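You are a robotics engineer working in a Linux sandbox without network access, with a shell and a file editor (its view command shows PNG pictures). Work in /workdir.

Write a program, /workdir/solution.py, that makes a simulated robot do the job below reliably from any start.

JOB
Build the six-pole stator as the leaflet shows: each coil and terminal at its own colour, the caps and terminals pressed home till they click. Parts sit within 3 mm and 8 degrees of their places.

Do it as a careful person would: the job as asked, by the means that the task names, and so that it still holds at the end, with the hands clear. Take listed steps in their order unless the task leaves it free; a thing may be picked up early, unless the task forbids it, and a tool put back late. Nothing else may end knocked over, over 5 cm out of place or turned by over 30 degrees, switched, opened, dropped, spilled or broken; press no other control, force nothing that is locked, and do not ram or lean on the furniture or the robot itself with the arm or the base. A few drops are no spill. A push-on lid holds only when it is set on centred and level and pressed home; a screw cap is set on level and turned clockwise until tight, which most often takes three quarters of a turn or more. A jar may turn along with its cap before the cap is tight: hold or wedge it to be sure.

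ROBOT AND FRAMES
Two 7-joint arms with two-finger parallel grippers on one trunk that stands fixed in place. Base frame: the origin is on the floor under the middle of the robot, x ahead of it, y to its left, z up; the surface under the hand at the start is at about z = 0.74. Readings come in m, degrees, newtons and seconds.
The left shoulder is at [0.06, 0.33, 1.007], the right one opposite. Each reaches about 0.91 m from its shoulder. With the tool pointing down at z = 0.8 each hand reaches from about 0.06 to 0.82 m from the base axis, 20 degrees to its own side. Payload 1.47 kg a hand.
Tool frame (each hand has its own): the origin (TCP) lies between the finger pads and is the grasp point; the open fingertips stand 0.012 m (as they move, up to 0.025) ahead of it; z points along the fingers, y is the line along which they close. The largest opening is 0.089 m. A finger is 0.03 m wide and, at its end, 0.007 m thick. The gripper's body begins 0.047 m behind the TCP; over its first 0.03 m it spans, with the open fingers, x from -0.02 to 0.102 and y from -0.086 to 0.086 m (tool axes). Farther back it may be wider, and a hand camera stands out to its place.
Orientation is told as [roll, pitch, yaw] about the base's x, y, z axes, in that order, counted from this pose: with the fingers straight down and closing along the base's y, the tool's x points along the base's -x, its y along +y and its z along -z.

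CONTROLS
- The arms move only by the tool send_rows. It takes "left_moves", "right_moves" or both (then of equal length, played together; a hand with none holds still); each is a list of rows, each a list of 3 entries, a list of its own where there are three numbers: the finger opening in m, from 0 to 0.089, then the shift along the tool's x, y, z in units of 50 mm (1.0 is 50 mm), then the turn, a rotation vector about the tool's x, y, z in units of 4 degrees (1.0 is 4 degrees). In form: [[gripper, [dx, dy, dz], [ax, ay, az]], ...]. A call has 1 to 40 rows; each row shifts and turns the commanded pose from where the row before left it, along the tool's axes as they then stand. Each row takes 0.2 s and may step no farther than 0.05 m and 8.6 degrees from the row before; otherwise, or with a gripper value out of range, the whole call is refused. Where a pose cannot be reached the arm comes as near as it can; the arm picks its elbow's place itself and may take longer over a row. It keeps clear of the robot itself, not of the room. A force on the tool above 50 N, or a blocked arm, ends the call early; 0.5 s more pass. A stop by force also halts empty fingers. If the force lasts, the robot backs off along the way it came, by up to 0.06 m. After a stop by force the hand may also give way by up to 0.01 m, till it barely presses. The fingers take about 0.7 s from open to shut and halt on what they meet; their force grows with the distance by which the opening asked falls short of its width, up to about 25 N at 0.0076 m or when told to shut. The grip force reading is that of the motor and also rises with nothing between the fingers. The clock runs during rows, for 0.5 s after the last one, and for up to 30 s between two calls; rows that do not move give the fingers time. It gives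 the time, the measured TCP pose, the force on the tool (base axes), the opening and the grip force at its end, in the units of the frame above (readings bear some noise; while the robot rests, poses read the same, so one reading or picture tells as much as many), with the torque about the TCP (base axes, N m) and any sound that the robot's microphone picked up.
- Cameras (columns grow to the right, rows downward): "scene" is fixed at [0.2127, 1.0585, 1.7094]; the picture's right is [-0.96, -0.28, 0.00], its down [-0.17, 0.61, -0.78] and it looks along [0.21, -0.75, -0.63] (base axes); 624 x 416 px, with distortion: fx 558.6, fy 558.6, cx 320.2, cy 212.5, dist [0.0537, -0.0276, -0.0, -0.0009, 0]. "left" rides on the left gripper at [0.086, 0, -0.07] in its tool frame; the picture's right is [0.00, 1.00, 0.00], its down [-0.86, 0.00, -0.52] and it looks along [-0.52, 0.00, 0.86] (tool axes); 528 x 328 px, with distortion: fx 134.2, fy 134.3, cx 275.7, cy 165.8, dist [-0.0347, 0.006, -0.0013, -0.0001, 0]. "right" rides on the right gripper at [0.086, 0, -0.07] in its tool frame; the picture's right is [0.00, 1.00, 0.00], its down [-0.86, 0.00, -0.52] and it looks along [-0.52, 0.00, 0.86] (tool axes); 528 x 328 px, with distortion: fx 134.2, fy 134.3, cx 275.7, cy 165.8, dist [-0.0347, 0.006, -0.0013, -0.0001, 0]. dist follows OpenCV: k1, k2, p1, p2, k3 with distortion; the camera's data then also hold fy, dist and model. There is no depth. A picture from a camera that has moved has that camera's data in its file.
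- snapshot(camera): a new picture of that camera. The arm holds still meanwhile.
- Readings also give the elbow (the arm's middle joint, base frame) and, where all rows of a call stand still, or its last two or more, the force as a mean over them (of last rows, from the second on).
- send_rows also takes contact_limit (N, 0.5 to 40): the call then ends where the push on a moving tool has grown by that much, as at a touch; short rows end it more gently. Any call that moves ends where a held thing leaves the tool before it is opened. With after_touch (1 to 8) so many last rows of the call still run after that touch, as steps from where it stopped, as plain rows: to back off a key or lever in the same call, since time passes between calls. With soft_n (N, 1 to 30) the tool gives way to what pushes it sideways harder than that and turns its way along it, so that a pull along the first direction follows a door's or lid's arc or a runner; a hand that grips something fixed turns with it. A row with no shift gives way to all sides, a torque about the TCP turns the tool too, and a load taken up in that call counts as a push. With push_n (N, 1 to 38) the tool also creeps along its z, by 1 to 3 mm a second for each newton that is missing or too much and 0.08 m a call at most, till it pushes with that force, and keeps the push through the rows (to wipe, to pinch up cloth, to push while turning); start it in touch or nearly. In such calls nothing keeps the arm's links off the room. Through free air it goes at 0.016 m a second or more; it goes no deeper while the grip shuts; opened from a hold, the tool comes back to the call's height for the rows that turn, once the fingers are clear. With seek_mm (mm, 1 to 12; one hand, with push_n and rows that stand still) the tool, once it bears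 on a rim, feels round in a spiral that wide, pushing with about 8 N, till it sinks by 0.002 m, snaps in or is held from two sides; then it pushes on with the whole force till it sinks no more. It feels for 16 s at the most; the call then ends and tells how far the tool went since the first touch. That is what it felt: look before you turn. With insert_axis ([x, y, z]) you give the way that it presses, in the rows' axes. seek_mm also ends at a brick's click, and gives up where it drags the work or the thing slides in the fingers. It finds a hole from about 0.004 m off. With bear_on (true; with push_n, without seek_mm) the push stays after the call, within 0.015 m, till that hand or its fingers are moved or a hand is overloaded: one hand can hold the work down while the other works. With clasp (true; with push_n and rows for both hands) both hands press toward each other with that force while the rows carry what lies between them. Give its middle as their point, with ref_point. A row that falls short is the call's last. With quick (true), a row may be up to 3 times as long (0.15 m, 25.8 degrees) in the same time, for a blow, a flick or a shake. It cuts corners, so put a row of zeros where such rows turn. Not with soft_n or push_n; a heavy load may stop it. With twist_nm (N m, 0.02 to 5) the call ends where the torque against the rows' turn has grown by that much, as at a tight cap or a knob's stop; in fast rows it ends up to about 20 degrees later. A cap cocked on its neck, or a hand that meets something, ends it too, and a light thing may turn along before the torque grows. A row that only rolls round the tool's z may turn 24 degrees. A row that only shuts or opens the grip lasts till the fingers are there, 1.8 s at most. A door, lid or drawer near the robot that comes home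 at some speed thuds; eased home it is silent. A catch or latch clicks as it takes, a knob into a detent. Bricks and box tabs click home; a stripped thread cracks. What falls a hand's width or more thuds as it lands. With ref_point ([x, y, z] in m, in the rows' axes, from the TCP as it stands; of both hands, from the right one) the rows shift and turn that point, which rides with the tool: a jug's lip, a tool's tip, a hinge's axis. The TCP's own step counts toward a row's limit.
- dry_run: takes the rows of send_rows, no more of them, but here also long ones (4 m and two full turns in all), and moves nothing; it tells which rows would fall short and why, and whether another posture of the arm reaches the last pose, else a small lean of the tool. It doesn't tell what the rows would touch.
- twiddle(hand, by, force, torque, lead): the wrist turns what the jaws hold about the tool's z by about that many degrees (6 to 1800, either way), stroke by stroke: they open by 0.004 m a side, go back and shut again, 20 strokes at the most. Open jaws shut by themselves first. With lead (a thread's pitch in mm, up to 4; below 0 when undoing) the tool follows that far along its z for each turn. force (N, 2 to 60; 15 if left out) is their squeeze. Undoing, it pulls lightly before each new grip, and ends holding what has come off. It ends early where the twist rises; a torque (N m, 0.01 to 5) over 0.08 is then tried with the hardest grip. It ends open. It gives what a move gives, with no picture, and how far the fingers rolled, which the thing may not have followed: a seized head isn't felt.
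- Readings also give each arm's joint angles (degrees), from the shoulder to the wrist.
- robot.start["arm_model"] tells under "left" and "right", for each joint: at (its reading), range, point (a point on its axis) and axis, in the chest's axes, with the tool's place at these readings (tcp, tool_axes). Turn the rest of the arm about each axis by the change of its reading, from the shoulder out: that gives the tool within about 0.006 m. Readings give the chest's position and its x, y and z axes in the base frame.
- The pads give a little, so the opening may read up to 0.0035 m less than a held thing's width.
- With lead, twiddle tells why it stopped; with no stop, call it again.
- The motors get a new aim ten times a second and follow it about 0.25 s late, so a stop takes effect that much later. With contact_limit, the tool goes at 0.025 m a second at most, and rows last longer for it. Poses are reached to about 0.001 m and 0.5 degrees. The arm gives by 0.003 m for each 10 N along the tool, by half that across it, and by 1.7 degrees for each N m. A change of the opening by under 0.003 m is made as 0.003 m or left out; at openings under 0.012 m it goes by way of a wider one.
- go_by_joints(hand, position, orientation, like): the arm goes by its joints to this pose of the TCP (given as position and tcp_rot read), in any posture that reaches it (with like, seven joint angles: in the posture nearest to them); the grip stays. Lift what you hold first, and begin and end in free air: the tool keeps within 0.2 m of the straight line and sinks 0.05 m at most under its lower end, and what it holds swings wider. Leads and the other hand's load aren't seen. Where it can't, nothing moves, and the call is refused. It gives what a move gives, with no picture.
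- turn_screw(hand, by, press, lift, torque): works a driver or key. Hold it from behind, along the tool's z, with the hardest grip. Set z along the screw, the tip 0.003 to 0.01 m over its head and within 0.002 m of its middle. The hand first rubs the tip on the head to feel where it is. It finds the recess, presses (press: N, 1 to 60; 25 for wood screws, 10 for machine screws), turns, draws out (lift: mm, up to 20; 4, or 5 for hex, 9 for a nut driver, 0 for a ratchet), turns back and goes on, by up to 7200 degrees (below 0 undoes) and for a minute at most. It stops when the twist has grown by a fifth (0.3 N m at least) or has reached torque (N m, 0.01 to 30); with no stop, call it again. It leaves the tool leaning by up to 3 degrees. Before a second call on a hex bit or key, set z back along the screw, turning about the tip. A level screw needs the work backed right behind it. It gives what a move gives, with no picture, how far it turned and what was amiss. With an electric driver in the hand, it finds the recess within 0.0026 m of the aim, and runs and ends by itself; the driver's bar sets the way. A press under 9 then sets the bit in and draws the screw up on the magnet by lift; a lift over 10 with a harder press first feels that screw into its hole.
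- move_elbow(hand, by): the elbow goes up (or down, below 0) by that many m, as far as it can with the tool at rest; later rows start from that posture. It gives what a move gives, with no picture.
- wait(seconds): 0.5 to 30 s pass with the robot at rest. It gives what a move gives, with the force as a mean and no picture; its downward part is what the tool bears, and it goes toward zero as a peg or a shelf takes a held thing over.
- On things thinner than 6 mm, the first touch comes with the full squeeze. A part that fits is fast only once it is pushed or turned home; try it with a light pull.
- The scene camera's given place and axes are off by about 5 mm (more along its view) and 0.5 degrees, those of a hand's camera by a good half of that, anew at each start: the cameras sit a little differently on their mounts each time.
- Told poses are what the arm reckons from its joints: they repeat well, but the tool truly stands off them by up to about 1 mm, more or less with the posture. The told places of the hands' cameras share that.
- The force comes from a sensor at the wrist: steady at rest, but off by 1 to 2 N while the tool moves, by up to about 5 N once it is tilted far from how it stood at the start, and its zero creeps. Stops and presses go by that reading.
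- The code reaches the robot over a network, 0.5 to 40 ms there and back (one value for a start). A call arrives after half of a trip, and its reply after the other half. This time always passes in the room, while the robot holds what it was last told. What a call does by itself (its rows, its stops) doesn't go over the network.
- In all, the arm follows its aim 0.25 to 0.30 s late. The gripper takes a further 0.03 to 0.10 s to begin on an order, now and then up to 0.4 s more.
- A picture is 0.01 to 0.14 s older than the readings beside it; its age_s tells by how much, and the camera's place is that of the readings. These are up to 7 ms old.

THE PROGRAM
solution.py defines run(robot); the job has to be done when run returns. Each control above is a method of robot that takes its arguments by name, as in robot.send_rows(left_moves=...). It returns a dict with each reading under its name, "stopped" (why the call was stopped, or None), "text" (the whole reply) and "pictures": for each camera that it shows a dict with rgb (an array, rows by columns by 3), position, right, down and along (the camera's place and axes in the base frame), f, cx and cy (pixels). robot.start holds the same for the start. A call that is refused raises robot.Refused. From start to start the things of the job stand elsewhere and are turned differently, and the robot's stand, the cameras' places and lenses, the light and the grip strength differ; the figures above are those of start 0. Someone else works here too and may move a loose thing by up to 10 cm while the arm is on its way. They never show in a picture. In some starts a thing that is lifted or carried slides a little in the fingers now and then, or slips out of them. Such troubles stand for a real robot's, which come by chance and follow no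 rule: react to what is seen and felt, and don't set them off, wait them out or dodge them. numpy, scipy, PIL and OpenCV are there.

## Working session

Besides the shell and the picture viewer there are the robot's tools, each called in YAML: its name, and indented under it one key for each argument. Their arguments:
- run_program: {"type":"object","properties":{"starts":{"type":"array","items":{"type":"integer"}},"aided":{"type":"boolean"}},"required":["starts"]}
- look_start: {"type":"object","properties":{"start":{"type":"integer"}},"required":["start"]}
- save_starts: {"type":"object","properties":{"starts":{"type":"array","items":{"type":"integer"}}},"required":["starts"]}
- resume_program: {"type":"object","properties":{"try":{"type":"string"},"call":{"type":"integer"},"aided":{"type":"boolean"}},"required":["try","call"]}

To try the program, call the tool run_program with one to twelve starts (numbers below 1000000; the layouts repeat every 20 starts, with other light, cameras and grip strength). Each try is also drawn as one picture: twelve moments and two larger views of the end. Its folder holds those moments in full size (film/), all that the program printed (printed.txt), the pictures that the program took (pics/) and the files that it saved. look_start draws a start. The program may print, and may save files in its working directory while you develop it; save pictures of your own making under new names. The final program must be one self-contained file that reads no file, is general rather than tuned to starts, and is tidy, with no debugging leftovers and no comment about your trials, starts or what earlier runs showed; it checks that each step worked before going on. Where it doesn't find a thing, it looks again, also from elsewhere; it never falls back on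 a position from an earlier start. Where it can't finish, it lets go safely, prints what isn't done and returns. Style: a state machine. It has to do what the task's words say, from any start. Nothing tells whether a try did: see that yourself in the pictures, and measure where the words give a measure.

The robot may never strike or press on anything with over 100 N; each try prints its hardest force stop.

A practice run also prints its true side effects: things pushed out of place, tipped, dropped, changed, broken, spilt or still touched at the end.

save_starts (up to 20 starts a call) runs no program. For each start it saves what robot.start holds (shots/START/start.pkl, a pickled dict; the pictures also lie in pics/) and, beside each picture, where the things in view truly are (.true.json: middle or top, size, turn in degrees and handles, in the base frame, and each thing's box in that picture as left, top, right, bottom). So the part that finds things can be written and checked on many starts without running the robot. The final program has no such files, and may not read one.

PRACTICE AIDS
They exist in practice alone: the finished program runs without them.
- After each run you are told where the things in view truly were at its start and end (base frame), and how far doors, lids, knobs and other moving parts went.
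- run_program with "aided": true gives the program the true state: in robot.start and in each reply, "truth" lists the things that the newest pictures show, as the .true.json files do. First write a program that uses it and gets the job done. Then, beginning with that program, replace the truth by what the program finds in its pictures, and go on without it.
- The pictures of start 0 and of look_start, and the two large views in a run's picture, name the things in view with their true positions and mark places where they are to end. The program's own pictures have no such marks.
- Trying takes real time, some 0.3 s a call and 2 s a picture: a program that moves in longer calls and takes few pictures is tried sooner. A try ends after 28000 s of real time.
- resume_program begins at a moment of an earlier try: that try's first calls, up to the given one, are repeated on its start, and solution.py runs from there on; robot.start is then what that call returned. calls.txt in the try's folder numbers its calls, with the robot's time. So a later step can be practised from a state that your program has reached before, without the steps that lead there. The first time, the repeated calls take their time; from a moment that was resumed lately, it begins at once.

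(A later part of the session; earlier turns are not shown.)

```bash
cd /workdir; cat src/a_head.py src/b_arm.py src/c_shapes.py
```

```text
"""Builds the six-pole stator: coils, wedges, ring, caps and terminals, in the leaflet's order."""
import functools
import itertools
from collections import Counter, namedtuple

import cv2
import numpy as np
from scipy import ndimage, spatial
from scipy.spatial.transform import Rotation

MM = 1e-3
UP = np.array([0.0, 0.0, 1.0])


# ------------------------------------------------------------------ poses (4 x 4 matrices)

def shift(x=0.0, y=0.0, z=0.0):
    pose = np.eye(4)
    pose[:3, 3] = x, y, z
    return pose


def spin(vector):
    """The turn by a rotation vector in radians."""
    pose = np.eye(4)
    pose[:3, :3] = cv2.Rodrigues(np.asarray(vector, float))[0]
    return pose


def turn(axis, degrees):
    return spin(np.eye(3)['xyz'.index(axis)] * np.radians(degrees))


def rotvec(pose):
    return Rotation.from_matrix(pose[:3, :3]).as_rotvec()


def inverse(pose):
    back = np.eye(4)
    back[:3, :3] = pose[:3, :3].T
    back[:3, 3] = -pose[:3, :3].T @ pose[:3, 3]
    return back


def apply(pose, points):
    return np.asarray(points) @ pose[:3, :3].T + pose[:3, 3]


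def raised(pose, by):
    return shift(z=by) @ pose


def at_height(pose, z):
    return raised(pose, z - pose[2, 3])


def heading(vector):
    return np.degrees(np.arctan2(vector[1], vector[0]))


def wrapped(degrees):
    return (degrees + 180) % 360 - 180


def apart(a, b):
    """Distance in m and angle in degrees between two poses."""
    return np.linalg.norm(a[:3, 3] - b[:3, 3]), np.degrees(np.linalg.norm(rotvec(inverse(a) @ b)))


def between(a, b, share):
    pose = a @ spin(rotvec(inverse(a) @ b) * share)
    pose[:3, 3] = a[:3, 3] + (b[:3, 3] - a[:3, 3]) * share
    return pose


def unrolled(pose, like):
    """The pose, turned about its own z to come as near as it can to the other one."""
    local = like[:3, :3].T @ pose[:3, :3]
    return pose @ turn('z', heading((local[0, 0] + local[1, 1], local[0, 1] - local[1, 0])))


DOWN = turn('y', 180)


def tool_pose(position, angles):
    pose = shift(*position)
    pose[:3, :3] = Rotation.from_euler('xyz', angles, degrees=True).as_matrix()
    return pose @ DOWN


def tool_angles(pose):
    return Rotation.from_matrix((pose @ DOWN)[:3, :3]).as_euler('xyz', degrees=True)


# ------------------------------------------------------------------ the arms

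OPEN = 0.089
TABLE = 0.74
FINGER_REACH = ([0.0, 0.012, 0.02, 0.03, 0.04, 0.06, 0.089], [0.0248, 0.0255, 0.0257, 0.0254, 0.0246, 0.0216, 0.0126])


def tip_ahead(opening):
    """How far the fingertips stand ahead of the TCP at this opening."""
    return float(np.interp(opening, *FINGER_REACH))


class Chain:
    """The joints of one arm: tells which poses are in reach, and in which posture."""

    def __init__(self, start, side):
        model = start['arm_model'][side]
        chest = shift(*start['chest position'])
        chest[:3, :3] = np.array(start['chest axes']).T
        self.zero = np.radians(model['at'])
        self.axes = np.array(model['axis']) @ chest[:3, :3].T
        self.axes /= np.linalg.norm(self.axes, axis=1)[:, None]
        self.points = apply(chest, model['point'])
        self.limits = np.radians(model['range']) + np.radians([6, -6])
        self.limits[3] = np.radians([28, model['range'][3][1] - 3])
        self.tool = tool_pose(start[side + '_position'], start[side + '_tcp_rot'])
        self.shoulder = self.points[0]
        self.sense = np.sign(self.axes[0, 2])

    def forward(self, joints):
        """The tool's pose, and each joint's axis and a point on it."""
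        pose, axes, points = np.eye(4), [], []
        for axis, point, angle in zip(self.axes, self.points, joints - self.zero):
            axes.append(pose[:3, :3] @ axis)
            points.append(pose[:3, :3] @ point + pose[:3, 3])
            step = spin(axis * angle)
            step[:3, 3] = point - step[:3, :3] @ point
            pose = pose @ step
        return pose @ self.tool, np.array(axes), np.array(points)

    def solve(self, goal, swivels=(0, 30, -30, 60, -60)):
        """Joint angles with the elbow high that reach the pose well within the limits, or None."""
        wrist = goal[:3, 3] - 0.247 * goal[:3, 2] - self.shoulder
        if np.linalg.norm(wrist) > 0.72:
            return None
        for swivel in swivels:
            joints = np.radians([self.sense * heading(wrist) - swivel, 15, swivel, 110, 0, 50, 0])
            joints[6] = rotvec(inverse(self.forward(joints)[0]) @ goal)[2] * self.sense
            joints = self.follow(joints, goal, np.array([1, 1, 0.05, 1, 1, 1, 1]))
            if joints is None:
                return None
            joints[6] = np.radians(wrapped(np.degrees(joints[6])))
            if self.allows(joints):
                return joints
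        return None

    def follow(self, joints, goal, weight=np.ones(7)):
        """The joint angles near the given ones that put the tool at the pose, or None."""
        for _ in range(30):
            pose, axes, points = self.forward(joints)
            error = np.r_[goal[:3, 3] - pose[:3, 3], 0.3 * pose[:3, :3] @ rotvec(inverse(pose) @ goal)]
            if np.linalg.norm(error) < 2e-4:
                return joints
            jacobian = np.c_[np.cross(axes, pose[:3, 3] - points), 0.3 * axes].T * weight
            step = weight * (jacobian.T @ np.linalg.solve(jacobian @ jacobian.T + 2e-4 * np.eye(6), error))
            joints = joints + step / max(1, np.abs(step).max() / 0.5)
        return None

    def allows(self, joints):
        return bool(np.all((joints > self.limits[:, 0]) & (joints < self.limits[:, 1])))


class Arm:
    """One arm with its gripper. `aim` is the commanded pose, `pose` the measured one."""

    def __init__(self, robot, side):
        self.robot, self.side = robot, side
        self.chain = Chain(robot.start, side)
        self.opening = OPEN
        self.note(robot.start)
        self.aim = self.pose

    def note(self, reply):
        def reading(name):
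            return reply[f'{self.side}_{name}']
        self.pose = tool_pose(reading('position'), reading('tcp_rot'))
        self.force = np.array(reply.get(f'{self.side}_mean force', reading('contact_force')), float)
        self.width = reading('width')
        self.joints = np.radians(reading('joint angles'))
        self.text, self.stopped = reply['text'], reply['stopped']
        self.reply = reply

    def send(self, rows, **options):
        self.note(self.robot.send_rows(**{self.side + '_moves': rows}, **options))

    def rows_to(self, goal, stride, angle):
        distance, degrees = apart(self.aim, goal)
        count = int(np.ceil(max(distance / stride, degrees / angle) - 1e-6))
        poses = [between(self.aim, goal, i / max(count, 1)) for i in range(count + 1)]
        steps = [inverse(a) @ b for a, b in zip(poses, poses[1:])]
        self.aim = goal
        return [[self.opening, (s[:3, 3] / 0.05).tolist(), (np.degrees(rotvec(s)) / 4).tolist()] for s in steps]

    def still(self, count):
        return [[self.opening, [0, 0, 0], [0, 0, 0]]] * count

    def move(self, *goals, stride=0.035, angle=7.5, rest=1, **options):
        """Goes through the poses in straight lines. Tells whether nothing stopped the arm."""
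        rows = [row for goal in goals for row in self.rows_to(goal, stride, angle)] + self.still(rest)
        for first in range(0, len(rows), 40):
            self.send(rows[first:first + 40], **options)
            if self.stopped:
                self.aim = self.pose
                return False
        return True

    def feel(self, goal, limit, stride=0.002):
        """Goes straight to the pose, but stops at a touch. Tells whether it got there."""
        start = self.aim
        if self.move(goal, stride=stride, rest=0, contact_limit=limit):
            return True
        way = goal[:3, 3] - start[:3, 3]
        self.aim = between(start, goal, np.clip((self.pose[:3, 3] - start[:3, 3]) @ way / (way @ way), 0, 1))
        return False

    def trim(self):
        """In free air: makes up for a commanded pose that has drifted from the one reckoned here."""
        distance, degrees = apart(self.aim, self.pose)
        if distance > 0.6 * MM or degrees > 0.4:
            goal, self.aim = self.aim, self.pose
            self.move(goal)

    def grip(self, opening):
        self.opening = float(opening)
        self.send(self.still(3))

    def jump(self, goal):
        """Goes to the pose by the joints, in the elbow-up posture."""
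        joints = self.chain.solve(goal)
        like = {} if joints is None else {'like': np.degrees(joints).tolist()}
        self.note(self.robot.go_by_joints(hand=self.side, position=goal[:3, 3].tolist(),
                                          orientation=tool_angles(goal).tolist(), **like))
        self.aim = goal


# ------------------------------------------------------------------ what the things look like

# Tints are (red - green, blue - green), in logarithms relative to the mat. Each colour is a line between
# two tints, how far from that line it may lie, and its range of brightness.
COLOURS = {
    'mat': ((0, 0), (0.02, -0.01), 0.1, -0.8, 0.4),
    'dark': ((0.08, -0.05), (0.35, -0.2), 0.17, -4, -0.45),
    'grey': ((0.16, -0.11), (0.28, -0.22), 0.09, -1.5, 0.7),
    'white': ((0.17, -0.15), (0.27, -0.23), 0.09, -0.15, 2),
    'cream': ((0.25, -0.38), (0.32, -0.58), 0.11, -0.7, 1),
    'wood': ((0.43, -0.43), (0.52, -0.6), 0.11, -0.9, 0.7),
    'brass': ((0.27, -0.42), (0.45, -1.2), 0.22, -1.1, 1),
    'track': ((0.45, -0.33), (0.75, -0.56), 0.14, -1, 0.8),
    'wire': ((0.6, -0.2), (1.15, -0.35), 0.26, -2, 0),
    'red': ((0.85, -0.23), (2.5, -0.3), 0.27, -2.2, 0.4),
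    'green': ((-0.15, -0.48), (-1, -0.95), 0.22, -1.7, 0.5),
    'yellow': ((0.4, -0.9), (0.5, -2.5), 0.22, -1.3, 0.9),
}

# A convex solid in mm. `crisp`: its edges show in pictures. `upper`: the top's outline, if it tapers.
Prism = namedtuple('Prism', 'colour outline bottom top crisp upper', defaults=(True, None))


class Shape:
    """A rigid form made of prisms, with lines (outline, height) drawn on it."""

    def __init__(self, prisms, lines=(), spacing=2.0):
        self.hulls, self.planes, self.colours = [], [], [list(COLOURS).index(p.colour) for p in prisms]
        edges, triangles, owners = [], [], []
        for number, prism in enumerate(prisms):
            low = np.insert(np.array(prism.outline, float), 2, prism.bottom, axis=1) * MM
            high = np.insert(np.array(prism.outline if prism.upper is None else prism.upper, float), 2, prism.top, axis=1) * MM
            next_low, next_high = np.roll(low, -1, 0), np.roll(high, -1, 0)
            side, up = unit(np.cross(next_low - low, high - low)), np.tile(UP, (len(low), 1))
            self.hulls.append(np.r_[low, high])
            self.planes.append(np.r_[np.c_[side, -(side * low).sum(1)], [[*UP, -high[0, 2]], [*-UP, low[0, 2]]]])
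            triangles += [*zip(low, next_low, high), *zip(next_low, next_high, high),
                          *((high.mean(0), a, b) for a, b in zip(high, next_high)),
                          *((low.mean(0), b, a) for a, b in zip(low, next_low))]
            owners += [number] * 4 * len(low)
            if prism.crisp:
                edges += [*zip(low, next_low, side, -up), *zip(high, next_high, side, up),
                          *zip(low, high, side, np.roll(side, 1, 0))]
        for outline, height in lines:
            points = np.insert(np.array(outline, float), 2, height, axis=1) * MM
            edges += [(a, b, UP, UP) for a, b in zip(points, points[1:])]
        self.corners = np.concatenate(self.hulls)
        self.centre = (self.corners.min(0) + self.corners.max(0)) / 2
        self.radius = np.linalg.norm(self.corners - self.centre, axis=1).max()
        if spacing:
            self.sample_faces(np.array(triangles), np.array(self.colours)[owners], spacing * MM)
        if edges:
            self.sample_edges(np.array(edges), max(1.2, spacing / 2) * MM)

    def sample_faces(self, triangles, colours, spacing):
        spans = triangles[:, 1:] - triangles[:, :1]
        normals = np.cross(spans[:, 0], spans[:, 1])
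        areas = np.cumsum(np.linalg.norm(normals, axis=1) / 2)
        which = np.searchsorted(areas, np.arange(spacing ** 2 / 2, areas[-1], spacing ** 2))
        shares = np.arange(len(which))[:, None] * [0.75488, 0.56984] % 1
        shares = np.where(shares.sum(1, keepdims=True) > 1, 1 - shares, shares)
        points, normals = triangles[which, 0] + (spans[which] * shares[..., None]).sum(1), unit(normals[which])
        bare = self.gap(points + 0.1 * MM * normals) > 0
        self.points, self.normals, self.paint, self.patch = points[bare], normals[bare], colours[which][bare], spacing ** 2

    def sample_edges(self, edges, spacing):
        lengths = np.linalg.norm(edges[:, 1] - edges[:, 0], axis=1)
        counts = np.maximum(1, ((lengths - 1.6 * MM) / spacing).astype(int) + 1)
        start, end, first, second = np.repeat(edges, counts, 0).transpose(1, 0, 2)
        along = np.concatenate([np.arange(count) - (count - 1) / 2 for count in counts])[:, None] * spacing
        self.edge_ways, self.edge_faces = unit(end - start), np.stack([first, second], 1)
        self.edge_points = (start + end) / 2 + along * self.edge_ways
        bend = (first * second).sum(1)
        self.edge_sharp = (bend < 0.9) | (bend > 0.99999)

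    def gap(self, points):
        """About how far each point is from the form; below zero inside."""
        return np.min([(planes[:, :3] @ points.T + planes[:, 3:]).max(0) for planes in self.planes], axis=0)

    def entry(self, eye, rays):
        """How far each ray from the eye goes till it meets the form, and which colour it meets."""
        depths, colours = np.full(len(rays), np.inf), np.zeros(len(rays), int)
        for hull, planes, colour in zip(self.hulls, self.planes, self.colours):
            near = within_ball(rays, hull.mean(0) - eye, np.linalg.norm(hull - hull.mean(0), axis=1).max())
            rates = planes[:, :3] @ rays[near].T + 1e-12
            steps = -(planes[:, :3] @ eye + planes[:, 3] + 2e-5)[:, None] / rates
            enter, leave = np.where(rates < 0, steps, 0).max(0), np.where(rates > 0, steps, np.inf).min(0)
            hit = (enter > 0) & (enter < leave) & (enter < depths[near])
            depths[near[hit]], colours[near[hit]] = enter[hit], colour
        return depths, colours

    def edges_seen_from(self, eye):
        sight = self.edge_points - eye
        facing = ((self.edge_faces * sight[:, None]).sum(2) < 0).sum(1)
        shown = np.flatnonzero((facing == 1) | ((facing == 2) & self.edge_sharp))
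        return shown[self.entry(eye, unit(sight[shown]))[0] > np.linalg.norm(sight[shown], axis=1) - 0.3 * MM]


def unit(vectors):
    return vectors / np.linalg.norm(vectors, axis=-1, keepdims=True)


def within_ball(rays, way, radius):
    """The numbers of the rays that pass through a ball."""
    slack = way @ way - radius ** 2
    return np.flatnonzero(rays @ way > np.sqrt(slack)) if slack > 0 else np.arange(len(rays))


def box(x0, x1, y0, y1=None):
    y0, y1 = (-y0, y0) if y1 is None else sorted((y0, y1))
    return [(x0, y0), (x1, y0), (x1, y1), (x0, y1)]


def arc(radius, first, last, count):
    angles = np.radians(np.linspace(first, last, count))
    return radius * np.c_[np.cos(angles), np.sin(angles)]


def disc(radius, centre=(0, 0), count=24):
    return arc(radius, 0, 360, count + 1)[:-1] + centre


def turned(outline, degrees):
    return np.array(outline, float) @ turn('z', degrees)[:2, :2].T


def closed(outline):
    return np.r_[outline, outline[:1]]


def sector(inner, outer, first, last):
    return np.r_[arc(outer, first, last, 3), arc(inner, last, first, 2)]


MARKS = {30: 'red', 90: 'yellow', 150: 'green', 210: 'red', 270: 'yellow', 330: 'green'}
SOCKETS = {210: 'red', 180: 'green', 150: 'yellow'}
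STUDS = (0, 112, -112)


def housing_shape():
    prisms, lines = [], [(arc(28, 0, 360, 49), 6)]
    cheek = np.array([(59.1, 4.9), (81.2, 13), (79.4, 21.6), (76.6, 30), (59.1, 23.2)])
    for angle, colour in MARKS.items():
        walls = (cheek, cheek[::-1] * (1, -1), [(67.3, -7.9), (81.2, -13), (82.3, 0), (81.2, 13), (67.3, 7.9)],
                 turned([(62.8, -9.4), (81.4, -12.3), (82.3, 0), (81.4, 12.3), (62.8, 9.4)], 30))
        prisms += [Prism('grey', turned(wall, angle), 0, 51.15, False) for wall in walls]
        prisms += [Prism('grey', sector(28.5, 68, angle + a, angle + a + 30), 0, 5.95, False) for a in (0, 30)]
        prisms.append(Prism(colour, sector(68.3, 82.3, angle - 9, angle + 9), 51, 51.25, False))
        lines.append((closed(np.r_[arc(67.75, angle - 9, angle + 9, 5), arc(82.4, angle + 9, angle - 9, 5)]), 51.25))
        lines += [(arc(radius, angle + 11, angle + 49, 10), 51.2) for radius in (73.4, 82.3)]
        lines += [(turned([(67.3, 7.9 * s), (59.1, 4.9 * s), (59.1, 15 * s)], angle), 51.2) for s in (1, -1)]
    for angle in STUDS:
        place = turned((76, 0), angle)
        prisms += [Prism('grey', disc(5.5, place), 51.2, 75), Prism('grey', disc(2.5, place), 75, 90.5)]
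    return Shape(prisms, lines, 4)


def coil_shape(colour):
    return Shape([Prism(colour, box(-7.9, 7.9, 9.8), 53.4, 68),
                  Prism('dark', box(10, 11.5, 17), 0, 54.4), Prism('dark', box(-11.5, -10, 17), 0, 54.4),
                  Prism('grey', [(-17, -14), (-11.5, -17), (-11.5, 17), (-17, 14)], 11, 45),
                  Prism('grey', [(11.5, -4.6), (19.9, -7.6), (19.9, 7.6), (11.5, 4.6)], 11, 45),
                  Prism('wire', box(-10, 10, 15.5), 4, 50.4, False), Prism('wire', box(-10, 10, 12), 1, 53.9, False)])


def wedge_shape():
    return Shape([Prism('cream', box(-6.9, 6.9, 3.8), 54, 67.5),
                  Prism('cream', [(-11.2, -3.75), (6.25, -13.8), (9, -9.2), (9, 9.2), (6.25, 13.8), (-11.2, 3.75)], 0, 54)])


def ring_shape():
    prisms = [Prism('dark', sector(44.5, 62, a, a + 20), 0, 9, False) for a in range(-170, 190, 20)]
    prisms += [Prism('track', sector(46.5, 59.8, a, a + 20), 9, 9.4, False) for a in range(-130, 130, 20)]
    prisms += [Prism(colour, disc(8.6, turned((52.9, 0), angle)), 9, 14) for angle, colour in SOCKETS.items()]
    lines = [(arc(radius + side, -130, 130, 60), 9.4) for radius in (47.4, 52.9, 58.4) for side in (-1.4, 1.4)]
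    ear = np.r_[[(62, -8.2)], arc(8.2, -90, 90, 9) + (76, 0), [(62, 8.2)]]
    for angle in STUDS:
        prisms.append(Prism('dark', turned(ear, angle), 0, 9, False))
        lines += [(turned(ear, angle), 9), (turned(closed(disc(3.2, (76, 0), 12)), angle), 9)]
    return Shape(prisms, lines, 3)


def cap_shape():
    return Shape([Prism('white', disc(7.5), 0, 13), Prism('white', disc(7.5), 13, 15, upper=disc(5.6)),
                  Prism('dark', disc(2.7, count=8), -0.05, 1, False)], spacing=1.3)


def terminal_shape(colour):
    return Shape([Prism('brass', disc(2.4, count=16), 0, 12), Prism(colour, disc(7), 12, 32),
                  Prism('brass', disc(3.5, count=16), 32, 37)], spacing=1.3)


HOLES = (-42, 0, 42)


def block_shape():
    tabs = [Prism('grey', box(-11, 11, 60 * s, 82 * s), 0, 4, False) for s in (1, -1)]
    return Shape([Prism('wood', box(-14, 14, 60), 0, 18)] + tabs, [(closed(disc(3, (0, y), 12)), 18) for y in HOLES], 3)


def leaflet_shape():
    return Shape([Prism('white', box(0, 190, 212), 0, 262, False, box(136, 138, 212))], spacing=12)


@functools.lru_cache(maxsize=None)
def hand_shape(opening):
    """The gripper with its camera and wrist, in the tool's frame, for an opening in mm."""
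    half, tip = opening / 2, tip_ahead(opening * MM) / MM
    prisms = [Prism('white', box(-30, 30, 62), -120, -47, False), Prism('white', box(30, 104, 30), -115, -47, False),
              Prism('white', disc(55, count=8), -300, -100, False)]
    for s in (1, -1):
        prisms += [Prism('dark', box(-15, 15, s * half, s * (half + 7.2)), tip - 40, tip, False),
                   Prism('dark', box(-8, 8, s * half, s * (half + 14)), tip - 40, tip - 11, False),
                   Prism('dark', box(-12, 12, s * half, s * (half + 18)), tip - 53, tip - 39, False),
                   Prism('dark', box(-14, 14, s * half, s * (half + 36)), -77, tip - 50, False)]
    return Shape(prisms, spacing=0)
```

```bash
cd /workdir; cat src/d_sight.py src/e_find.py
```

```text
# ------------------------------------------------------------------ seeing

class Thing:
    """Something on the mat: its kind, colour, form and pose."""

    def __init__(self, kind, colour, pose):
        self.kind, self.colour, self.pose = kind, colour, pose
        self.shape = shape_of(kind, colour)

    @property
    def centre(self):
        return apply(self.pose, self.shape.centre)

    def __str__(self):
        return f'{self.colour} {self.kind}'.strip()


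@functools.lru_cache(maxsize=None)
def shape_of(kind, colour):
    maker = {'housing': housing_shape, 'coil': coil_shape, 'wedge': wedge_shape, 'ring': ring_shape, 'cap': cap_shape,
             'terminal': terminal_shape, 'block': block_shape, 'leaflet': leaflet_shape}[kind]
    return maker(colour) if colour else maker()


def nudge(change):
    """The pose for a small change: three shifts and a rotation vector."""
    return shift(*change[:3]) @ spin(change[3:])


def camera_pose(picture):
    pose = shift(*picture['position'])
    pose[:3, :3] = Rotation.from_matrix(np.c_[picture['right'], picture['down'], picture['along']]).as_matrix()
    return pose


class Camera:
    """A hand's camera: its lens, its told mount, and the error of that mount once it is measured."""

    def __init__(self, picture, tool):
        self.focal = np.array([picture['f'], picture.get('fy', picture['f'])])
        self.middle = np.array([picture['cx'], picture['cy']])
        self.lens = np.array(picture.get('dist', np.zeros(5)), float)
        self.height, self.width = picture['rgb'].shape[:2]
        self.mount, self.error = inverse(tool) @ camera_pose(picture), np.zeros(6)
        target = (np.mgrid[:self.height, :self.width][::-1].reshape(2, -1).T - self.middle) / self.focal
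        flat = target
        for _ in range(12):
            flat = flat + target - self.distort(flat)
        self.rays = unit(np.insert(flat, 2, 1, axis=1))
        self.field = np.abs(flat).max(0)
        self.mat = self.mat_colour(picture['rgb'])

    @staticmethod
    def mat_colour(rgb):
        """The logarithm of the mat's colour: it is the bluest large area in sight."""
        logs = np.log(cv2.blur(rgb, (5, 5))[::3, ::3].reshape(-1, 3) + 6.0)
        blueness = logs[:, 2] - logs[:, 0]
        return np.median(logs[blueness > np.percentile(blueness, 95) - 0.15], axis=0)

    def suits(self, rgb):
        """For each colour, how well each pixel suits it, from 0 to 1."""
        red, green, blue = np.log(rgb.reshape(-1, 3).T + 6) - self.mat[:, None].astype(np.float32)
        redness, blueness, brightness, suits = red - green, blue - green, (red + green + blue) / 3, []
        for (x0, y0), (x1, y1), radius, darkest, brightest in COLOURS.values():
            x, y, dx, dy = redness - x0, blueness - y0, x1 - x0, y1 - y0
            share = np.clip((x * dx + y * dy) / (dx * dx + dy * dy), 0, 1)
            off = ((x - share * dx) ** 2 + (y - share * dy) ** 2) / radius ** 2
            off += (brightness - np.clip(brightness, darkest, brightest)) ** 2 / 0.15 ** 2
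            suits.append(1 / (1 + off * off * off))
        return np.array(suits)

    def distort(self, flat):
        k1, k2, p1, p2, k3 = self.lens
        x, y = flat[..., 0], flat[..., 1]
        r2 = x * x + y * y
        gain = 1 + r2 * (k1 + r2 * (k2 + r2 * k3)) + 2 * p1 * y + 2 * p2 * x
        return np.stack([x * gain + p2 * r2, y * gain + p1 * r2], -1)

    def pixels(self, points):
        """Column and row of points given in the camera's frame."""
        flat = points[..., :2] / np.maximum(points[..., 2:], 1e-4)
        return self.distort(np.clip(flat, -1.1 * self.field, 1.1 * self.field)) * self.focal + self.middle

    def cells(self, points):
        """The numbers of the pixels that show the points; the picture's rim stands for all outside it."""
        pixels = np.clip(self.pixels(points) + 0.5, 0, (self.width - 1, self.height - 1)).astype(int)
        return pixels[..., 1] * self.width + pixels[..., 0]


class View:
    """One picture, with how well each pixel suits each colour."""

    def __init__(self, camera, picture, opening):
        self.camera, self.told, self.slack = camera, camera_pose(picture), np.zeros(6)
        self.tool = self.told @ inverse(camera.mount)
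        self.rgb = picture['rgb'].astype(np.float32)
        suits = camera.suits(self.rgb)
        self.rewards = (1.25 * suits - 0.25 - 0.75 * suits[0] * (1 - suits)).astype(np.float16)
        self.drawings, self.screens = {}, None
        cells, _, _ = self.draw(hand_shape(round(opening / MM)), self.tool)
        covered = np.pad(np.zeros((camera.height - 2, camera.width - 2), np.uint8), 1, constant_values=1)
        covered.flat[cells] = 1
        self.covered = cv2.dilate(covered, np.ones((5, 5), np.uint8)).ravel() > 0
        self.hide_behind([])

    @property
    def pose(self):
        return self.told @ nudge(self.camera.error + self.slack)

    def draw(self, shape, pose):
        """The pixels that a form covers, with its depth and colour there."""
        seen = inverse(self.pose) @ pose
        cells = within_ball(self.camera.rays, apply(seen, shape.centre), shape.radius)
        depths, colours = shape.entry(inverse(seen)[:3, 3], self.camera.rays[cells] @ seen[:3, :3])
        hit = np.isfinite(depths)
        return cells[hit], depths[hit].astype(np.float32), colours[hit].astype(np.uint8)

    def hide_behind(self, things):
        """From now on, what lies behind these things or behind the hand doesn't count."""
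        poses = [thing.pose for thing in things]
        if self.screens is not None and len(poses) == len(self.screens) and all(a is b for a, b in zip(poses, self.screens)):
            return
        self.screens, depth = poses, np.full(len(self.covered), 9, np.float32)
        self.known = np.zeros(len(depth), np.uint8)
        for thing in things:
            if thing not in self.drawings or self.drawings[thing][0] is not thing.pose:
                self.drawings[thing] = (thing.pose, *self.draw(thing.shape, thing.pose))
            _, cells, depths, colours = self.drawings[thing]
            front = depths < depth[cells]
            depth[cells[front]], self.known[cells[front]] = depths[front], colours[front]
        self.depth = cv2.erode(depth.reshape(self.rgb.shape[:2]), np.ones((3, 3), np.uint8)).ravel() + 3 * MM
        self.depth[self.covered] = 0

    def rewards_of(self, shape, poses, every):
        """For each pose and each patch of the form's surface: its reward and its visible area, in pixels."""
        seen = inverse(self.pose) @ poses
        turns = seen[:, :3, :3].transpose(0, 2, 1)
        points, normals = shape.points[::every] @ turns + seen[:, None, :3, 3], shape.normals[::every] @ turns
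        cells, distances = self.camera.cells(points), np.sqrt(np.einsum('...i,...i', points, points))
        facing = np.maximum(-np.einsum('...i,...i', points, normals), 0) * (distances < self.depth[cells])
        areas = facing / distances ** 3 * (shape.patch * every * self.camera.focal[0] ** 2)
        return areas * self.rewards[shape.paint[::every], cells], areas

    def edges(self, thing, reach):
        """Finds a thing's edges within `reach` pixels of where its pose puts them.

        Gives the edge points in the camera's frame, how far each lies from the edge found (pixels),
        how that changes as the point moves, and a weight.
        """
        seen = inverse(self.pose) @ thing.pose
        shown = thing.shape.edges_seen_from(inverse(seen)[:3, 3])
        points = apply(seen, thing.shape.edge_points[shown])
        pixels = self.camera.pixels(points)
        ways = self.camera.pixels(points + MM * thing.shape.edge_ways[shown] @ seen[:3, :3].T) - pixels
        lengths = np.linalg.norm(ways, axis=1)
        good = (np.linalg.norm(points, axis=1) < self.depth[self.camera.cells(points)]) & (lengths > 0.2)
        points, pixels, ways, lengths = points[good], pixels[good], unit(ways[good]), lengths[good]
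        if len(points) == 0:
            return points, lengths, points, lengths
        across, steps = ways[:, ::-1] * (-1, 1), np.arange(-reach - 0.75, reach + 0.76, 0.25)
        lines = [(pixels + side * ways)[:, None] + steps[:, None] * across[:, None] for side in (-0.5, 0.5)]
        profile = sum(cv2.remap(self.rgb, line.astype(np.float32), None, cv2.INTER_CUBIC) for line in lines) / 2
        slope, steps = np.linalg.norm(profile[:, 4:] - profile[:, :-4], axis=2), steps[3:-3]
        peaks = np.where((slope[:, 1:-1] >= slope[:, :-2]) & (slope[:, 1:-1] > slope[:, 2:]), slope[:, 1:-1], 0)
        best, rows = (peaks * np.exp(-0.5 * (steps / (0.6 * reach)) ** 2)).argmax(1), np.arange(len(points))
        before, peak, after = (slope[rows, best + i] for i in range(3))
        found = steps[best] + 0.125 * (before - after) / np.minimum(before - 2 * peak + after, -1e-6)
        weights = np.clip((peaks[rows, best] - 8) / 25, 0, 1) * np.sqrt(np.minimum(lengths, 1))
        rates = np.stack([((self.camera.pixels(points + step) - pixels) * across).sum(1) for step in np.eye(3) * 1e-5], 1) / 1e-5
        return points, -np.where(weights > 0, found, 0), rates, weights


def freedom(shifts, turns):
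    """How far a pose may be off along and about each axis, from mm and degrees."""
    return np.r_[np.array(shifts) * MM, np.radians(turns)]


def likeness(views, shape, poses, every=1):
    """The summed reward of each pose, and the area that it is summed over."""
    return sum(np.sum(view.rewards_of(shape, np.array(poses), every), axis=2) for view in views)


def climb(views, shape, pose, spread, every=1, frame=np.eye(4)):
    """The pose nearby whose colours suit the pictures best. `spread` holds along and about the frame's axes."""
    random, scale = np.random.default_rng(0), 1.0
    while scale > 0.12:
        changes = random.normal(size=(10, 6)) * spread * scale
        changes = np.r_[np.zeros((1, 6)), changes, -changes]
        centre, moves = apply(pose, shape.centre), np.tile(np.eye(4), (len(changes), 1, 1))
        moves[:, :3, :3] = Rotation.from_rotvec(changes[:, 3:] @ frame[:3, :3].T).as_matrix()
        moves[:, :3, 3] = centre - moves[:, :3, :3] @ centre + changes[:, :3] @ frame[:3, :3].T
        rewards, areas = likeness(views, shape, moves @ pose, every)
        pose = moves[rewards.argmax()] @ pose
        scale *= 0.9 if rewards.max() - rewards[0] > 0.02 * areas[0] else 0.5
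    return pose


def adjust(views, loose, others=(), reaches=(2.5, 2, 1.5, 1.2), mounts=False):
    """Moves things till their edges lie on those in the pictures.

    `loose` lists (thing, frame, freedom): each thing moves along and about its frame's axes, about as far as
    its freedom says. With `mounts`, the camera of the views is corrected too. Tells what share of each
    thing's edges was found.
    """
    size = 6 * (len(loose) + len(views) + 1)
    slack = freedom([0.4] * 3, [0.08] * 3) * (1 if len(views) > 1 else 1e-3)
    mount = freedom([3] * 3, [0.3] * 3) * (1 if mounts else 1e-4)
    prior = np.concatenate([spread for _, _, spread in loose] + [slack] * len(views) + [mount]) ** -2.0
    starts, state, camera = [thing.pose for thing, _, _ in loose], np.zeros(size), views[0].camera
    error = camera.error
    for view in views:
        view.slack = np.zeros(6)
    for reach in reaches:
        blocks, misses, weights, owners = [], [], [], []
        for v, view in enumerate(views):
            for t, (thing, frame, _) in enumerate(loose):
                view.hide_behind([other for other in [*others, *(entry[0] for entry in loose)] if other is not thing])
                points, miss, rates, weight = view.edges(thing, reach)
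                local = inverse(frame) @ view.pose
                local_rates = rates @ local[:3, :3].T
                block = np.zeros((len(points), size // 6, 6))
                block[:, t] = np.c_[local_rates, np.cross(apply(local, points), local_rates)]
                block[:, len(loose) + v] = block[:, -1] = -np.c_[rates, np.cross(points, rates)]
                blocks.append(block.reshape(-1, size))
                misses.append(miss), weights.append(weight), owners.append(np.full(len(miss), t))
        jacobian, miss, weight, owner = (np.concatenate(rows) for rows in (blocks, misses, weights, owners))
        step = np.zeros(size)
        for _ in range(6):
            weighted = jacobian.T * (weight / (1 + ((miss + jacobian @ step) / (0.25 * reach)) ** 2) / 0.6 ** 2)
            step = -np.linalg.solve(weighted @ jacobian + np.diag(prior), weighted @ miss + prior * state)
        state += step
        changes = state.reshape(-1, 6)
        for (thing, frame, _), start, change in zip(loose, starts, changes):
            thing.pose = frame @ nudge(change) @ inverse(frame) @ start
        for view, change in zip(views, changes[len(loose):]):
            view.slack = change.copy()
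        camera.error = error + changes[-1]
    found = (np.abs(miss + jacobian @ step) < 0.5) & (weight > 0.1)
    return [found[owner == t].sum() / max((owner == t).sum(), 10) for t in range(len(loose))]


# ------------------------------------------------------------------ finding things

BENCH = ((0.16, -0.72), (0.98, 0.72))
ROUND = ('cap', 'terminal')
FIXTURES = ('housing', 'leaflet', 'block')
UPRIGHT, LYING, IN_BLOCK = np.eye(4), turn('y', 90), shift(z=5.6 * MM)

# For each kind: a point on it (mm) with the colour that shows there (its own, if none is given),
# the ways it usually rests, and the ways it may rest after a fall.
Looks = namedtuple('Looks', 'key colour usual fallen')
LOOKS = {
    'housing': Looks((0, 75, 51), 'yellow', [UPRIGHT], []),
    'leaflet': Looks((20, 0, 38), 'white', [UPRIGHT], []),
    'ring': Looks((-52.9, 0, 13), 'green', [UPRIGHT], []),
    'block': Looks((0, 20, 17), 'wood', [UPRIGHT], []),
    'coil': Looks((0, 0, 62), '', [UPRIGHT], [LYING @ turn('z', roll) for roll in (0, 42, 90, 180, 270, 318)]),
    'wedge': Looks((0, 0, 35), 'cream', [UPRIGHT], [LYING @ turn('z', roll) for roll in (0, 120, 240)]),
    'terminal': Looks((0, 0, 22), '', [LYING, IN_BLOCK], []),
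    'cap': Looks((0, 0, 8), 'white', [UPRIGHT], [LYING, turn('y', 180)]),
}


def resting(shape, attitude):
    return shift(z=TABLE + max(0, -apply(attitude, shape.corners)[:, 2].min())) @ attitude


def votes_for(views, colour, height, area):
    """A grid of points at one height, and how well the pictures agree on a colour at each."""
    grid = np.stack(np.meshgrid(*(np.arange(low, high, 4 * MM) for low, high in zip(*area)), [height]), -1)[:, :, 0]
    total, weight = np.zeros(grid.shape[:2]), np.full(grid.shape[:2], 3.0)
    for view in views:
        points = apply(inverse(view.pose), grid)
        cells, distances = view.camera.cells(points), np.linalg.norm(points, axis=-1)
        share = (distances < view.depth[cells]) / distances ** 2
        total += share * view.rewards[list(COLOURS).index(colour), cells]
        weight += share
    return grid, ndimage.gaussian_filter(total / weight, 0.8)


def find_mat(views):
    """The lowest and highest x and y of the mat."""
    for view in views:
        view.hide_behind([])
    grid, votes = votes_for(views, 'mat', TABLE, BENCH)
    return np.percentile(grid[ndimage.binary_opening(votes > 0.15, iterations=3)][:, :2], (0, 100), axis=0)


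def spots_of(views, colour, height, area, count):
    grid, votes = votes_for(views, colour, height, area)
    peaks = (votes == ndimage.maximum_filter(votes, 7)) & (votes > 0.05)
    return grid[peaks][np.argsort(-votes[peaks])[:count]]


def quality(views, thing):
    """How well the pictures bear the thing out: up to 1, and about -1 where they show the bare mat there.

    Each of its colours counts, small patches too. Also tells over how many pixels it shows.
    """
    shape = thing.shape
    rewards, areas = np.sum([view.rewards_of(shape, thing.pose[None], 1) for view in views], axis=0)[:, 0]
    rewards, areas = np.bincount(shape.paint, rewards), np.bincount(shape.paint, areas)
    return np.sqrt(areas) @ (rewards / (areas + 8)) / (np.sqrt(areas).sum() + 1e-9), areas.sum()


def merit_of(views, thing):
    """Its quality, less where the pictures suit it just as well all around, as on a bare table of its colour."""
    step = 0.6 * thing.shape.radius + 0.015
    rewards, areas = likeness(views, thing.shape, [shift(*way) @ thing.pose for way in disc(step, count=8)], 5)
    around = max(0, np.percentile(rewards / (areas + 15), 65) + 0.15)
    return quality(views, thing)[0] - (0 if thing.kind in ('housing', 'leaflet') else around)


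def settle(views, thing, poses, spread):
    """Tries the thing in the poses, and moves it to the best place near the two best of them."""
    shape = thing.shape
    every = max(1, len(shape.points) // 300)
    rewards, areas = likeness(views, shape, poses, every)
    order = np.argsort(-rewards)
    thing.pose = poses[order[0]]
    if (rewards / (areas + 15)).max() > -0.35:
        other = next((i for i in order if apart(poses[i], thing.pose)[1] > 50), None)
        poses = [climb(views, shape, poses[i], spread, every=every) for i in (order[0], other) if i is not None]
        thing.pose = poses[likeness(views, shape, poses)[0].argmax()]


def overlap(one, other):
    if np.linalg.norm(one.centre - other.centre) > one.shape.radius + other.shape.radius:
        return False
    for a, b in ((one, other), (other, one)):
        inner = (a.shape.points - 2 * MM * a.shape.normals)[::5]
        if (b.shape.gap(apply(inverse(b.pose) @ a.pose, inner)) < 0).mean() > 0.06:
            return True
    return False


def find(views, wanted, known, area, fallen=False):
    """Looks for the wanted things, given as (kind, colour), among the known ones. Gives those found."""
    wanted, found = list(wanted), []
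    for kind, looks in LOOKS.items():
        guesses = []
        for colour in sorted({colour for name, colour in wanted if name == kind}):
            for view in views:
                view.hide_behind([*known, *found])
            shape = shape_of(kind, colour)
            spread = freedom([max(4, 80 * shape.radius)] * 2 + [0], [0, 0, 12])
            for attitude in looks.usual + (looks.fallen if fallen else []):
                rest = resting(shape, attitude)
                key = apply(rest, np.array(looks.key) * MM)
                angles = [0] if kind in ROUND and abs(rest[2, 2]) > 0.5 else range(0, 360, 15)
                for spot in spots_of(views, looks.colour or colour, key[2], area, 6 + 2 * wanted.count((kind, colour))):
                    guess = Thing(kind, colour, None)
                    settle(views, guess, [shift(*spot) @ turn('z', a) @ shift(*-key) @ rest for a in angles], spread)
                    guesses.append((merit_of(views, guess), guess))
        for merit, guess in sorted(guesses, key=lambda entry: -entry[0]):
            DEBUG.append((merit, guess))
            if merit > 0.15 and (kind, guess.colour) in wanted and not any(overlap(guess, t) for t in [*known, *found]):
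                wanted.remove((kind, guess.colour))
                found.append(guess)
                guess.merit = merit
    return found
DEBUG = []


def refine(views, thing, others, spread):
    """Fits a resting thing's edges to the pictures, either way round. Tells what share of them was found."""
    if thing.kind == 'leaflet':
        return 1.0
    for view in views:
        view.hide_behind(others)
    turns = {'housing': (0, 180), 'coil': (0, 180), 'wedge': range(0, 360, 60), 'terminal': (0, 180)}.get(thing.kind, (0,))
    centre, start, results = thing.centre, thing.pose, []
    if thing.kind in ('housing', 'terminal'):
        centre = apply(start, (0, 0, 22 * MM))
    for angle in turns if (start[2, 2] > 0.9) != (thing.kind == 'terminal') else (0,):
        pose = shift(*centre) @ turn('z', angle) @ shift(*-centre) @ start
        thing.pose = climb(views, thing.shape, pose, np.minimum(spread, freedom([4, 4, 2], [5, 5, 12])),
                           every=max(1, len(thing.shape.points) // 600))
        share = adjust(views, [(thing, shift(*centre), spread)], others)[0]
        results.append((share + quality(views, thing)[0], share, thing.pose))
    thing.results = [(round(float(r[0]), 2), round(float(r[1]), 2)) for r in results]
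    _, share, thing.pose = max(results, key=lambda result: result[0])
    return share
```

```bash
cd /workdir; cat src/f_plan.py
```

```text
# ------------------------------------------------------------------ planning

Step = namedtuple('Step', 'kind colour angle')
ORDER = ([[Step('coil', colour, angle) for angle in MARKS if MARKS[angle] == colour] for colour in ('yellow', 'green', 'red')]
         + [[Step('wedge', '', angle) for angle in range(0, 360, 60)], [Step('ring', '', 0)], [Step('cap', '', angle) for angle in STUDS]]
         + [[Step('terminal', colour, angle)] for angle, colour in SOCKETS.items()])

# In mm. A part's seat lies at `radius` and `height` on its `base`. It is held `hover` above the seat to be
# looked at, has gone in once it is less than `inside` above it, and is let go at `release` at the lowest.
Seat = namedtuple('Seat', 'base radius height hover inside release')
SEATS = {
    'coil': Seat('housing', 47.2, 6, 50, 4, 0),
    'wedge': Seat('housing', 53.1, 6, 72, 13, 9.5),
    'ring': Seat('housing', 0, 75, 21, 4, 0),
    'cap': Seat('housing', 76, 84, 11, 4.5, 2),
    'terminal': Seat('ring', 52.9, 2, 17, 7, 2),
}

# The tool's pose in the part's frame, the width between the pads, and how unwelcome the grasp is.
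Grasp = namedtuple('Grasp', 'tool width cost')
# One transfer: to the seat of `step`, or without a step to a place on the mat.
Move = namedtuple('Move', 'arm part grasp opening goal step cost')


def seat_pose(step, base):
    seat = SEATS[step.kind]
    return base.pose @ turn('z', step.angle) @ shift(seat.radius * MM, 0, seat.height * MM)


def lean_of(tool):
    return np.degrees(np.arccos(np.clip(-tool[2, 2], -1, 1)))


def is_upright(pose):
    return pose[2, 2] > 0.96


def pinches(point, azimuth, width, bite, leans=(), cost=0):
    """Grasps around a point (mm) that close across the part: from its top, and leaning by the given angles.

    The fingertips reach `bite` past the point. Leaning fingers may also take it with a corner of their pads.
    """
    holds = [(0, 0, bite)] + [(lean * s, aside, 4.2 if aside else bite) for lean in leans for s in (1, -1) for aside in (0, 10.8, -10.8)]
    frame = shift(*np.array(point) * MM) @ turn('z', azimuth)
    return [Grasp(frame @ turn('y', lean) @ DOWN @ shift(aside * MM, 0, reach * MM - tip_ahead(width * MM)),
                  width * MM, cost + abs(lean) / 20 + 0.3 * bool(aside)) for lean, aside, reach in holds]


def grasps_for(part):
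    """The ways to take a part as it lies. Azimuth 180 puts the hand's camera on the part's +x side."""
    kind, upright = part.kind, is_upright(part.pose)
    level = heading(part.pose[2, :2])
    azimuths = range(0, 360, 30) if abs(part.pose[2, 2]) > 0.96 else (level, level + 180)
    if kind == 'ring':
        return [grasp for angle in (56, -56, 30, -30, 82, -82) for side in (90, -90)
                for grasp in pinches((*turned((52, 0), angle), 5), angle + side, 21, 4, (15,), abs(abs(angle) - 56) / 50)]
    if kind == 'cap':
        return [grasp for azimuth in azimuths for grasp in pinches((0, 0, 9), azimuth, 15, 5.5, (15, 30, 45, 60))]
    if kind == 'terminal':
        return [grasp for azimuth in azimuths for grasp in pinches((0, 0, 25), azimuth, 14, 9 if upright else 5.3, (15, 30, 45, 60, 90))]
    if not upright:
        grasps = []
        for azimuth in azimuths:
            across = turned(part.shape.points[np.abs(part.shape.points[:, 2] - 0.036) < 0.008, :2] / MM, -azimuth)[:, 1]
            middle = turned((0, (across.min() + across.max()) / 2), azimuth)
            grasps += pinches((*middle, 36), azimuth, np.ptp(across), 7, (30, 45, 60, 90))
        return grasps
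    faces = {'coil': ((180, 20, 0), (0, 20, 0.6), (90, 16, 1.5), (270, 16, 1.5)),
             'wedge': ((180, 8, 0), (0, 8, 0.3), (90, 14, 1.5), (270, 14, 1.5))}[kind]
    point, bite = ((0, 0, 62), 6) if kind == 'coil' else ((1, 0, 61), 4)
    return [grasp for azimuth, width, cost in faces for grasp in pinches(point, azimuth, width, bite, (15, 30, 45), cost)]


def points_of(things):
    return np.concatenate([apply(thing.pose, thing.shape.points[::2]) for thing in things])


def clearance(tool, opening, points):
    """How far the hand stays from the points."""
    local = apply(inverse(tool), points)
    local = local[(local[:, 2] < 0.035) & (np.abs(local[:, 0]) < 0.12) & (np.abs(local[:, 1]) < 0.1)]
    return hand_shape(round(opening / MM)).gap(local).min() if len(local) else 1.0


def backed(tool, by):
    return tool @ shift(z=-by)


class Planner:
    """Chooses arm, grasp and goal for a part, clear of the other things."""

    def __init__(self, arms, things, mat, working):
        self.arms, self.things, self.mat, self.working = arms, things, mat, working
        self.leaflets = [thing for thing in things if thing.kind == 'leaflet']

    def one(self, kind):
        return next(thing for thing in self.things if thing.kind == kind)

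    def off_leaflet(self, tool, corners, margin=0.012):
        return all(leaflet.shape.gap(apply(inverse(leaflet.pose) @ tool, corners)).min() > margin for leaflet in self.leaflets)

    def room(self, tool, opening, points):
        """The hand's clearance; below zero where it meets the table or the leaflet."""
        corners = hand_shape(round(opening / MM)).corners
        if apply(tool, corners)[:, 2].min() < TABLE + MM or not self.off_leaflet(tool, corners):
            return -1.0
        return clearance(tool, opening, points)

    @staticmethod
    def strain(arm, tool):
        """How awkward it is for the arm to work at this pose and to rise from it; infinite if it can't."""
        joints = arm.chain.solve(tool)
        higher = [None] if joints is None else [arm.chain.follow(joints, pose) for pose in (backed(tool, 0.04), raised(tool, 0.1))]
        if any(posture is None or not arm.chain.allows(posture) for posture in higher):
            return np.inf
        return abs(np.degrees(joints[2])) / 30 + max(0, 45 - np.degrees(min(posture[3] for posture in higher))) / 15

    def taking(self, part, grasp, points):
        """The opening to come down with and what the grasp costs for lack of room, or None."""
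        tool = part.pose @ grasp.tool
        if clearance(grasp.tool, grasp.width + 2 * MM, part.shape.points) < 0:
            return None
        for play, cost in ((14 * MM, 0), (7 * MM, 0.7)):
            room = min(self.room(pose, grasp.width + play, points) for pose in (tool, backed(tool, 0.02), backed(tool, 0.04)))
            if room > 1.5 * MM:
                return grasp.width + play, cost + max(0, 6 - room / MM) / 3
        return None

    def best(self, part, goals, limit=np.inf):
        """The cheapest move of the part to one of the goals, given as (pose, step), or None."""
        points = points_of([thing for thing in self.things if thing is not part])
        options = []
        for grasp in grasps_for(part):
            lean = lean_of(part.pose @ grasp.tool)
            for goal, step in goals:
                if max(lean, lean_of(goal @ grasp.tool)) < 66 and not (step and grasp.cost > 1 and part.kind in ('coil', 'wedge')):
                    options.append((grasp.cost + (lean / 40) ** 2 + (lean_of(goal @ grasp.tool) / 40) ** 2, grasp, goal, step))
        takings, best = {}, None
        for cost, grasp, goal, step in sorted(options, key=lambda option: option[0]):
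            if cost >= limit - 0.05:
                break
            if id(grasp) not in takings:
                taking = self.taking(part, grasp, points)
                takings[id(grasp)] = taking, [(arm, self.strain(arm, part.pose @ grasp.tool)) for arm in self.arms if taking]
            taking, strains = takings[id(grasp)]
            strains = [(arm, cost + taking[1] + strain + 0.7 * (arm is not self.working)) for arm, strain in strains]
            strains = [(arm, strain) for arm, strain in strains if strain < limit - 0.05]
            tool = raised(goal, SEATS[part.kind].release * MM if step else 0) @ grasp.tool
            if strains and self.room(tool, grasp.width + (4 if step else 10) * MM, points) > (-0.3 if step else 4) * MM:
                for arm, strain in strains:
                    total = strain + self.strain(arm, tool)
                    if total < limit:
                        best, limit = Move(arm, part, grasp, taking[0], goal, step, total), total
        return best

    def seats_for(self, steps):
        azimuths = range(0, 360, 15 if steps[0].kind == 'terminal' else 30) if steps[0].kind in ROUND else (0,)
        return [(seat_pose(step, self.one(SEATS[step.kind].base)) @ turn('z', azimuth), step) for step in steps for azimuth in azimuths]

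    def free_spots(self, part):
        """Places on the mat with much room around them, not far from the part and the housing."""
        points = points_of([thing for thing in self.things if thing is not part])[::3, :2]
        lows, highs = np.maximum(self.mat[0] + 0.07, (0.3, -0.5)), np.minimum(self.mat[1] - 0.07, (0.7, 0.5))
        grid = np.stack(np.meshgrid(*(np.arange(low, high, 0.02) for low, high in zip(lows, highs))), -1).reshape(-1, 2)
        room = spatial.cKDTree(points).query(grid)[0] - part.shape.radius
        far = sum(np.linalg.norm(grid - thing.centre[:2], axis=1) for thing in (part, self.one('housing')))
        spots = []
        for i in np.argsort(0.08 * far - np.minimum(room, 0.06)):
            if room[i] > 0.008 and all(np.linalg.norm(grid[i] - spot) > 0.09 for spot in spots) and self.on_open_mat(grid[i]):
                spots.append(grid[i])
        return spots[:8]

    def on_open_mat(self, spot):
        return self.off_leaflet(np.eye(4), np.array([[*spot, TABLE + MM]]), 0.05)

    def plan(self, parts, steps):
        """A move that seats one of the parts, or else one that sets a part down where it can be taken for that."""
        seats, best = self.seats_for(steps), None
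        for part in sorted(parts, key=lambda part: np.linalg.norm(part.centre - self.one('housing').centre)):
            best = self.best(part, seats, best.cost - 0.5 if best else 12) or best
        for part in parts if best is None else []:
            best = best or self.staging(part, seats)
        return best

    def staging(self, part, seats):
        attitudes = [LYING if part.kind == 'terminal' else UPRIGHT] + ([LYING] if part.kind == 'cap' else [])
        for attitude in attitudes:
            rest = resting(part.shape, attitude)
            rest = shift(*-apply(rest, part.shape.centre)[:2]) @ rest
            if not is_upright(rest) and abs(part.pose[2, 2]) < 0.96:
                rest = rest @ turn('z', 180 - heading(part.pose[2, :2]))
            for spot in self.free_spots(part):
                goals = [shift(*spot) @ turn('z', angle) @ rest for angle in range(0, 360, 30)]
                while goals and (move := self.best(part, [(goal, None) for goal in goals], 12)):
                    if Planner(self.arms, [t for t in self.things if t is not part], self.mat, move.arm).best(
                            Thing(part.kind, part.colour, move.goal), seats, 9):
                        return move
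                    goals = [goal for goal in goals if goal is not move.goal]
        return None

    def laying_down(self, arm, part, held):
        """A pose on the mat in which the arm can let go of the part that it holds, or None."""
        points = points_of(self.things)
        for attitude in (LYING if part.kind == 'terminal' else UPRIGHT, LYING):
            rest = resting(part.shape, attitude)
            rest = shift(*-apply(rest, part.shape.centre)[:2]) @ rest
            for spot, drop in itertools.product(self.free_spots(part), (0, 0.01, 0.02)):
                for angle, roll in itertools.product(range(0, 360, 45), range(0, 360, 15) if part.kind in ROUND else (0, 180)):
                    goal = shift(*spot, drop) @ turn('z', angle) @ rest @ turn('z', roll)
                    tool = goal @ inverse(held)
                    if lean_of(tool) < 66 and self.room(tool, arm.width + 0.01, points) > 4 * MM and self.strain(arm, tool) < 3:
                        return goal
        return None

    def pressing(self, point):
        """The arm and the pose that put the shut fingertips on a point from above, or None."""
        points, options = points_of(self.things), []
        for lean, azimuth in itertools.product((0, 12), range(0, 360, 30)):
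            tool = shift(*point) @ turn('z', azimuth) @ turn('x', lean) @ DOWN @ shift(z=-tip_ahead(0))
            room = self.room(tool, 0, points[np.linalg.norm(points[:, :2] - point[:2], axis=1) > 9 * MM])
            options += [(lean / 4 + self.strain(arm, tool) + max(0, 3 - room / MM) / 2 + 3 * (arm is not self.working)
                         + apart(arm.aim, tool)[1] / 300, arm, tool) for arm in self.arms]
        cost, arm, tool = min(options, key=lambda option: option[0])
        return (arm, tool) if np.isfinite(cost) else None

    def within_reach(self, arm, tool):
        """The pose, drawn toward easy reach and away from the leaflet as far as need be."""
        corners = hand_shape(round(OPEN / MM)).corners
        home = arm.chain.shoulder[:2] * (1, 0.5) + (0.34, 0)
        for share in np.linspace(0, 1, 21):
            pose = shift(*(home - tool[:2, 3]) * share) @ tool
            if self.off_leaflet(pose, corners, 0.025) and arm.chain.solve(pose) is not None:
                return pose
        return pose

    def route(self, arm, goal, load=None):
        """Poses that lead the hand over all things to the goal. `load`: the corners of what it holds."""
        corners = hand_shape(round(arm.opening / MM)).corners
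        corners = corners if load is None else np.r_[corners, load]
        joints = arm.chain.solve(goal)
        shares = np.linspace(0, 1, 13)
        turns = [between(arm.aim, goal, share) if joints is None or share in (0, 1)
                 else arm.chain.forward(arm.joints + (joints - arm.joints) * share)[0] for share in shares]
        tops = [np.zeros((0, 3))] + [apply(thing.pose, thing.shape.corners) for thing in self.things if thing.kind != 'leaflet']
        tops = np.concatenate(tops)
        for pull in (0, 0.05, 0.1, 0.16, 0.24, 0.32):
            ends = [pose[:3, 3] - (min(pull, max(0, pose[0, 3] - 0.35)), 0, 0) for pose in (arm.aim, goal)]
            path = [arm.aim] + [shift(*ends[0] + (ends[1] - ends[0]) * share - pose[:3, 3]) @ pose
                                for share, pose in zip(shares, turns)] + [goal]
            height = max(self.safe_height(pose, corners, tops) for pose in path[1:-1])
            first, last = max(height, arm.aim[2, 3]), max(height, goal[2, 3])
            path = [at_height(pose, first + (last - first) * share) for pose, share in zip(path, [0, *shares, 1])]
            if all(self.off_leaflet(pose, corners, 0.01) for pose in path[1:-1]):
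                break
        return path + [goal]

    @staticmethod
    def safe_height(tool, corners, tops):
        """The lowest height of the TCP at which the hand passes over everything near it."""
        near = tops[np.linalg.norm(tops[:, :2] - tool[:2, 3], axis=1) < 0.17, 2]
        return near.max(initial=TABLE + 0.02) + 0.016 + tool[2, 3] - apply(tool, corners)[:, 2].min()
```

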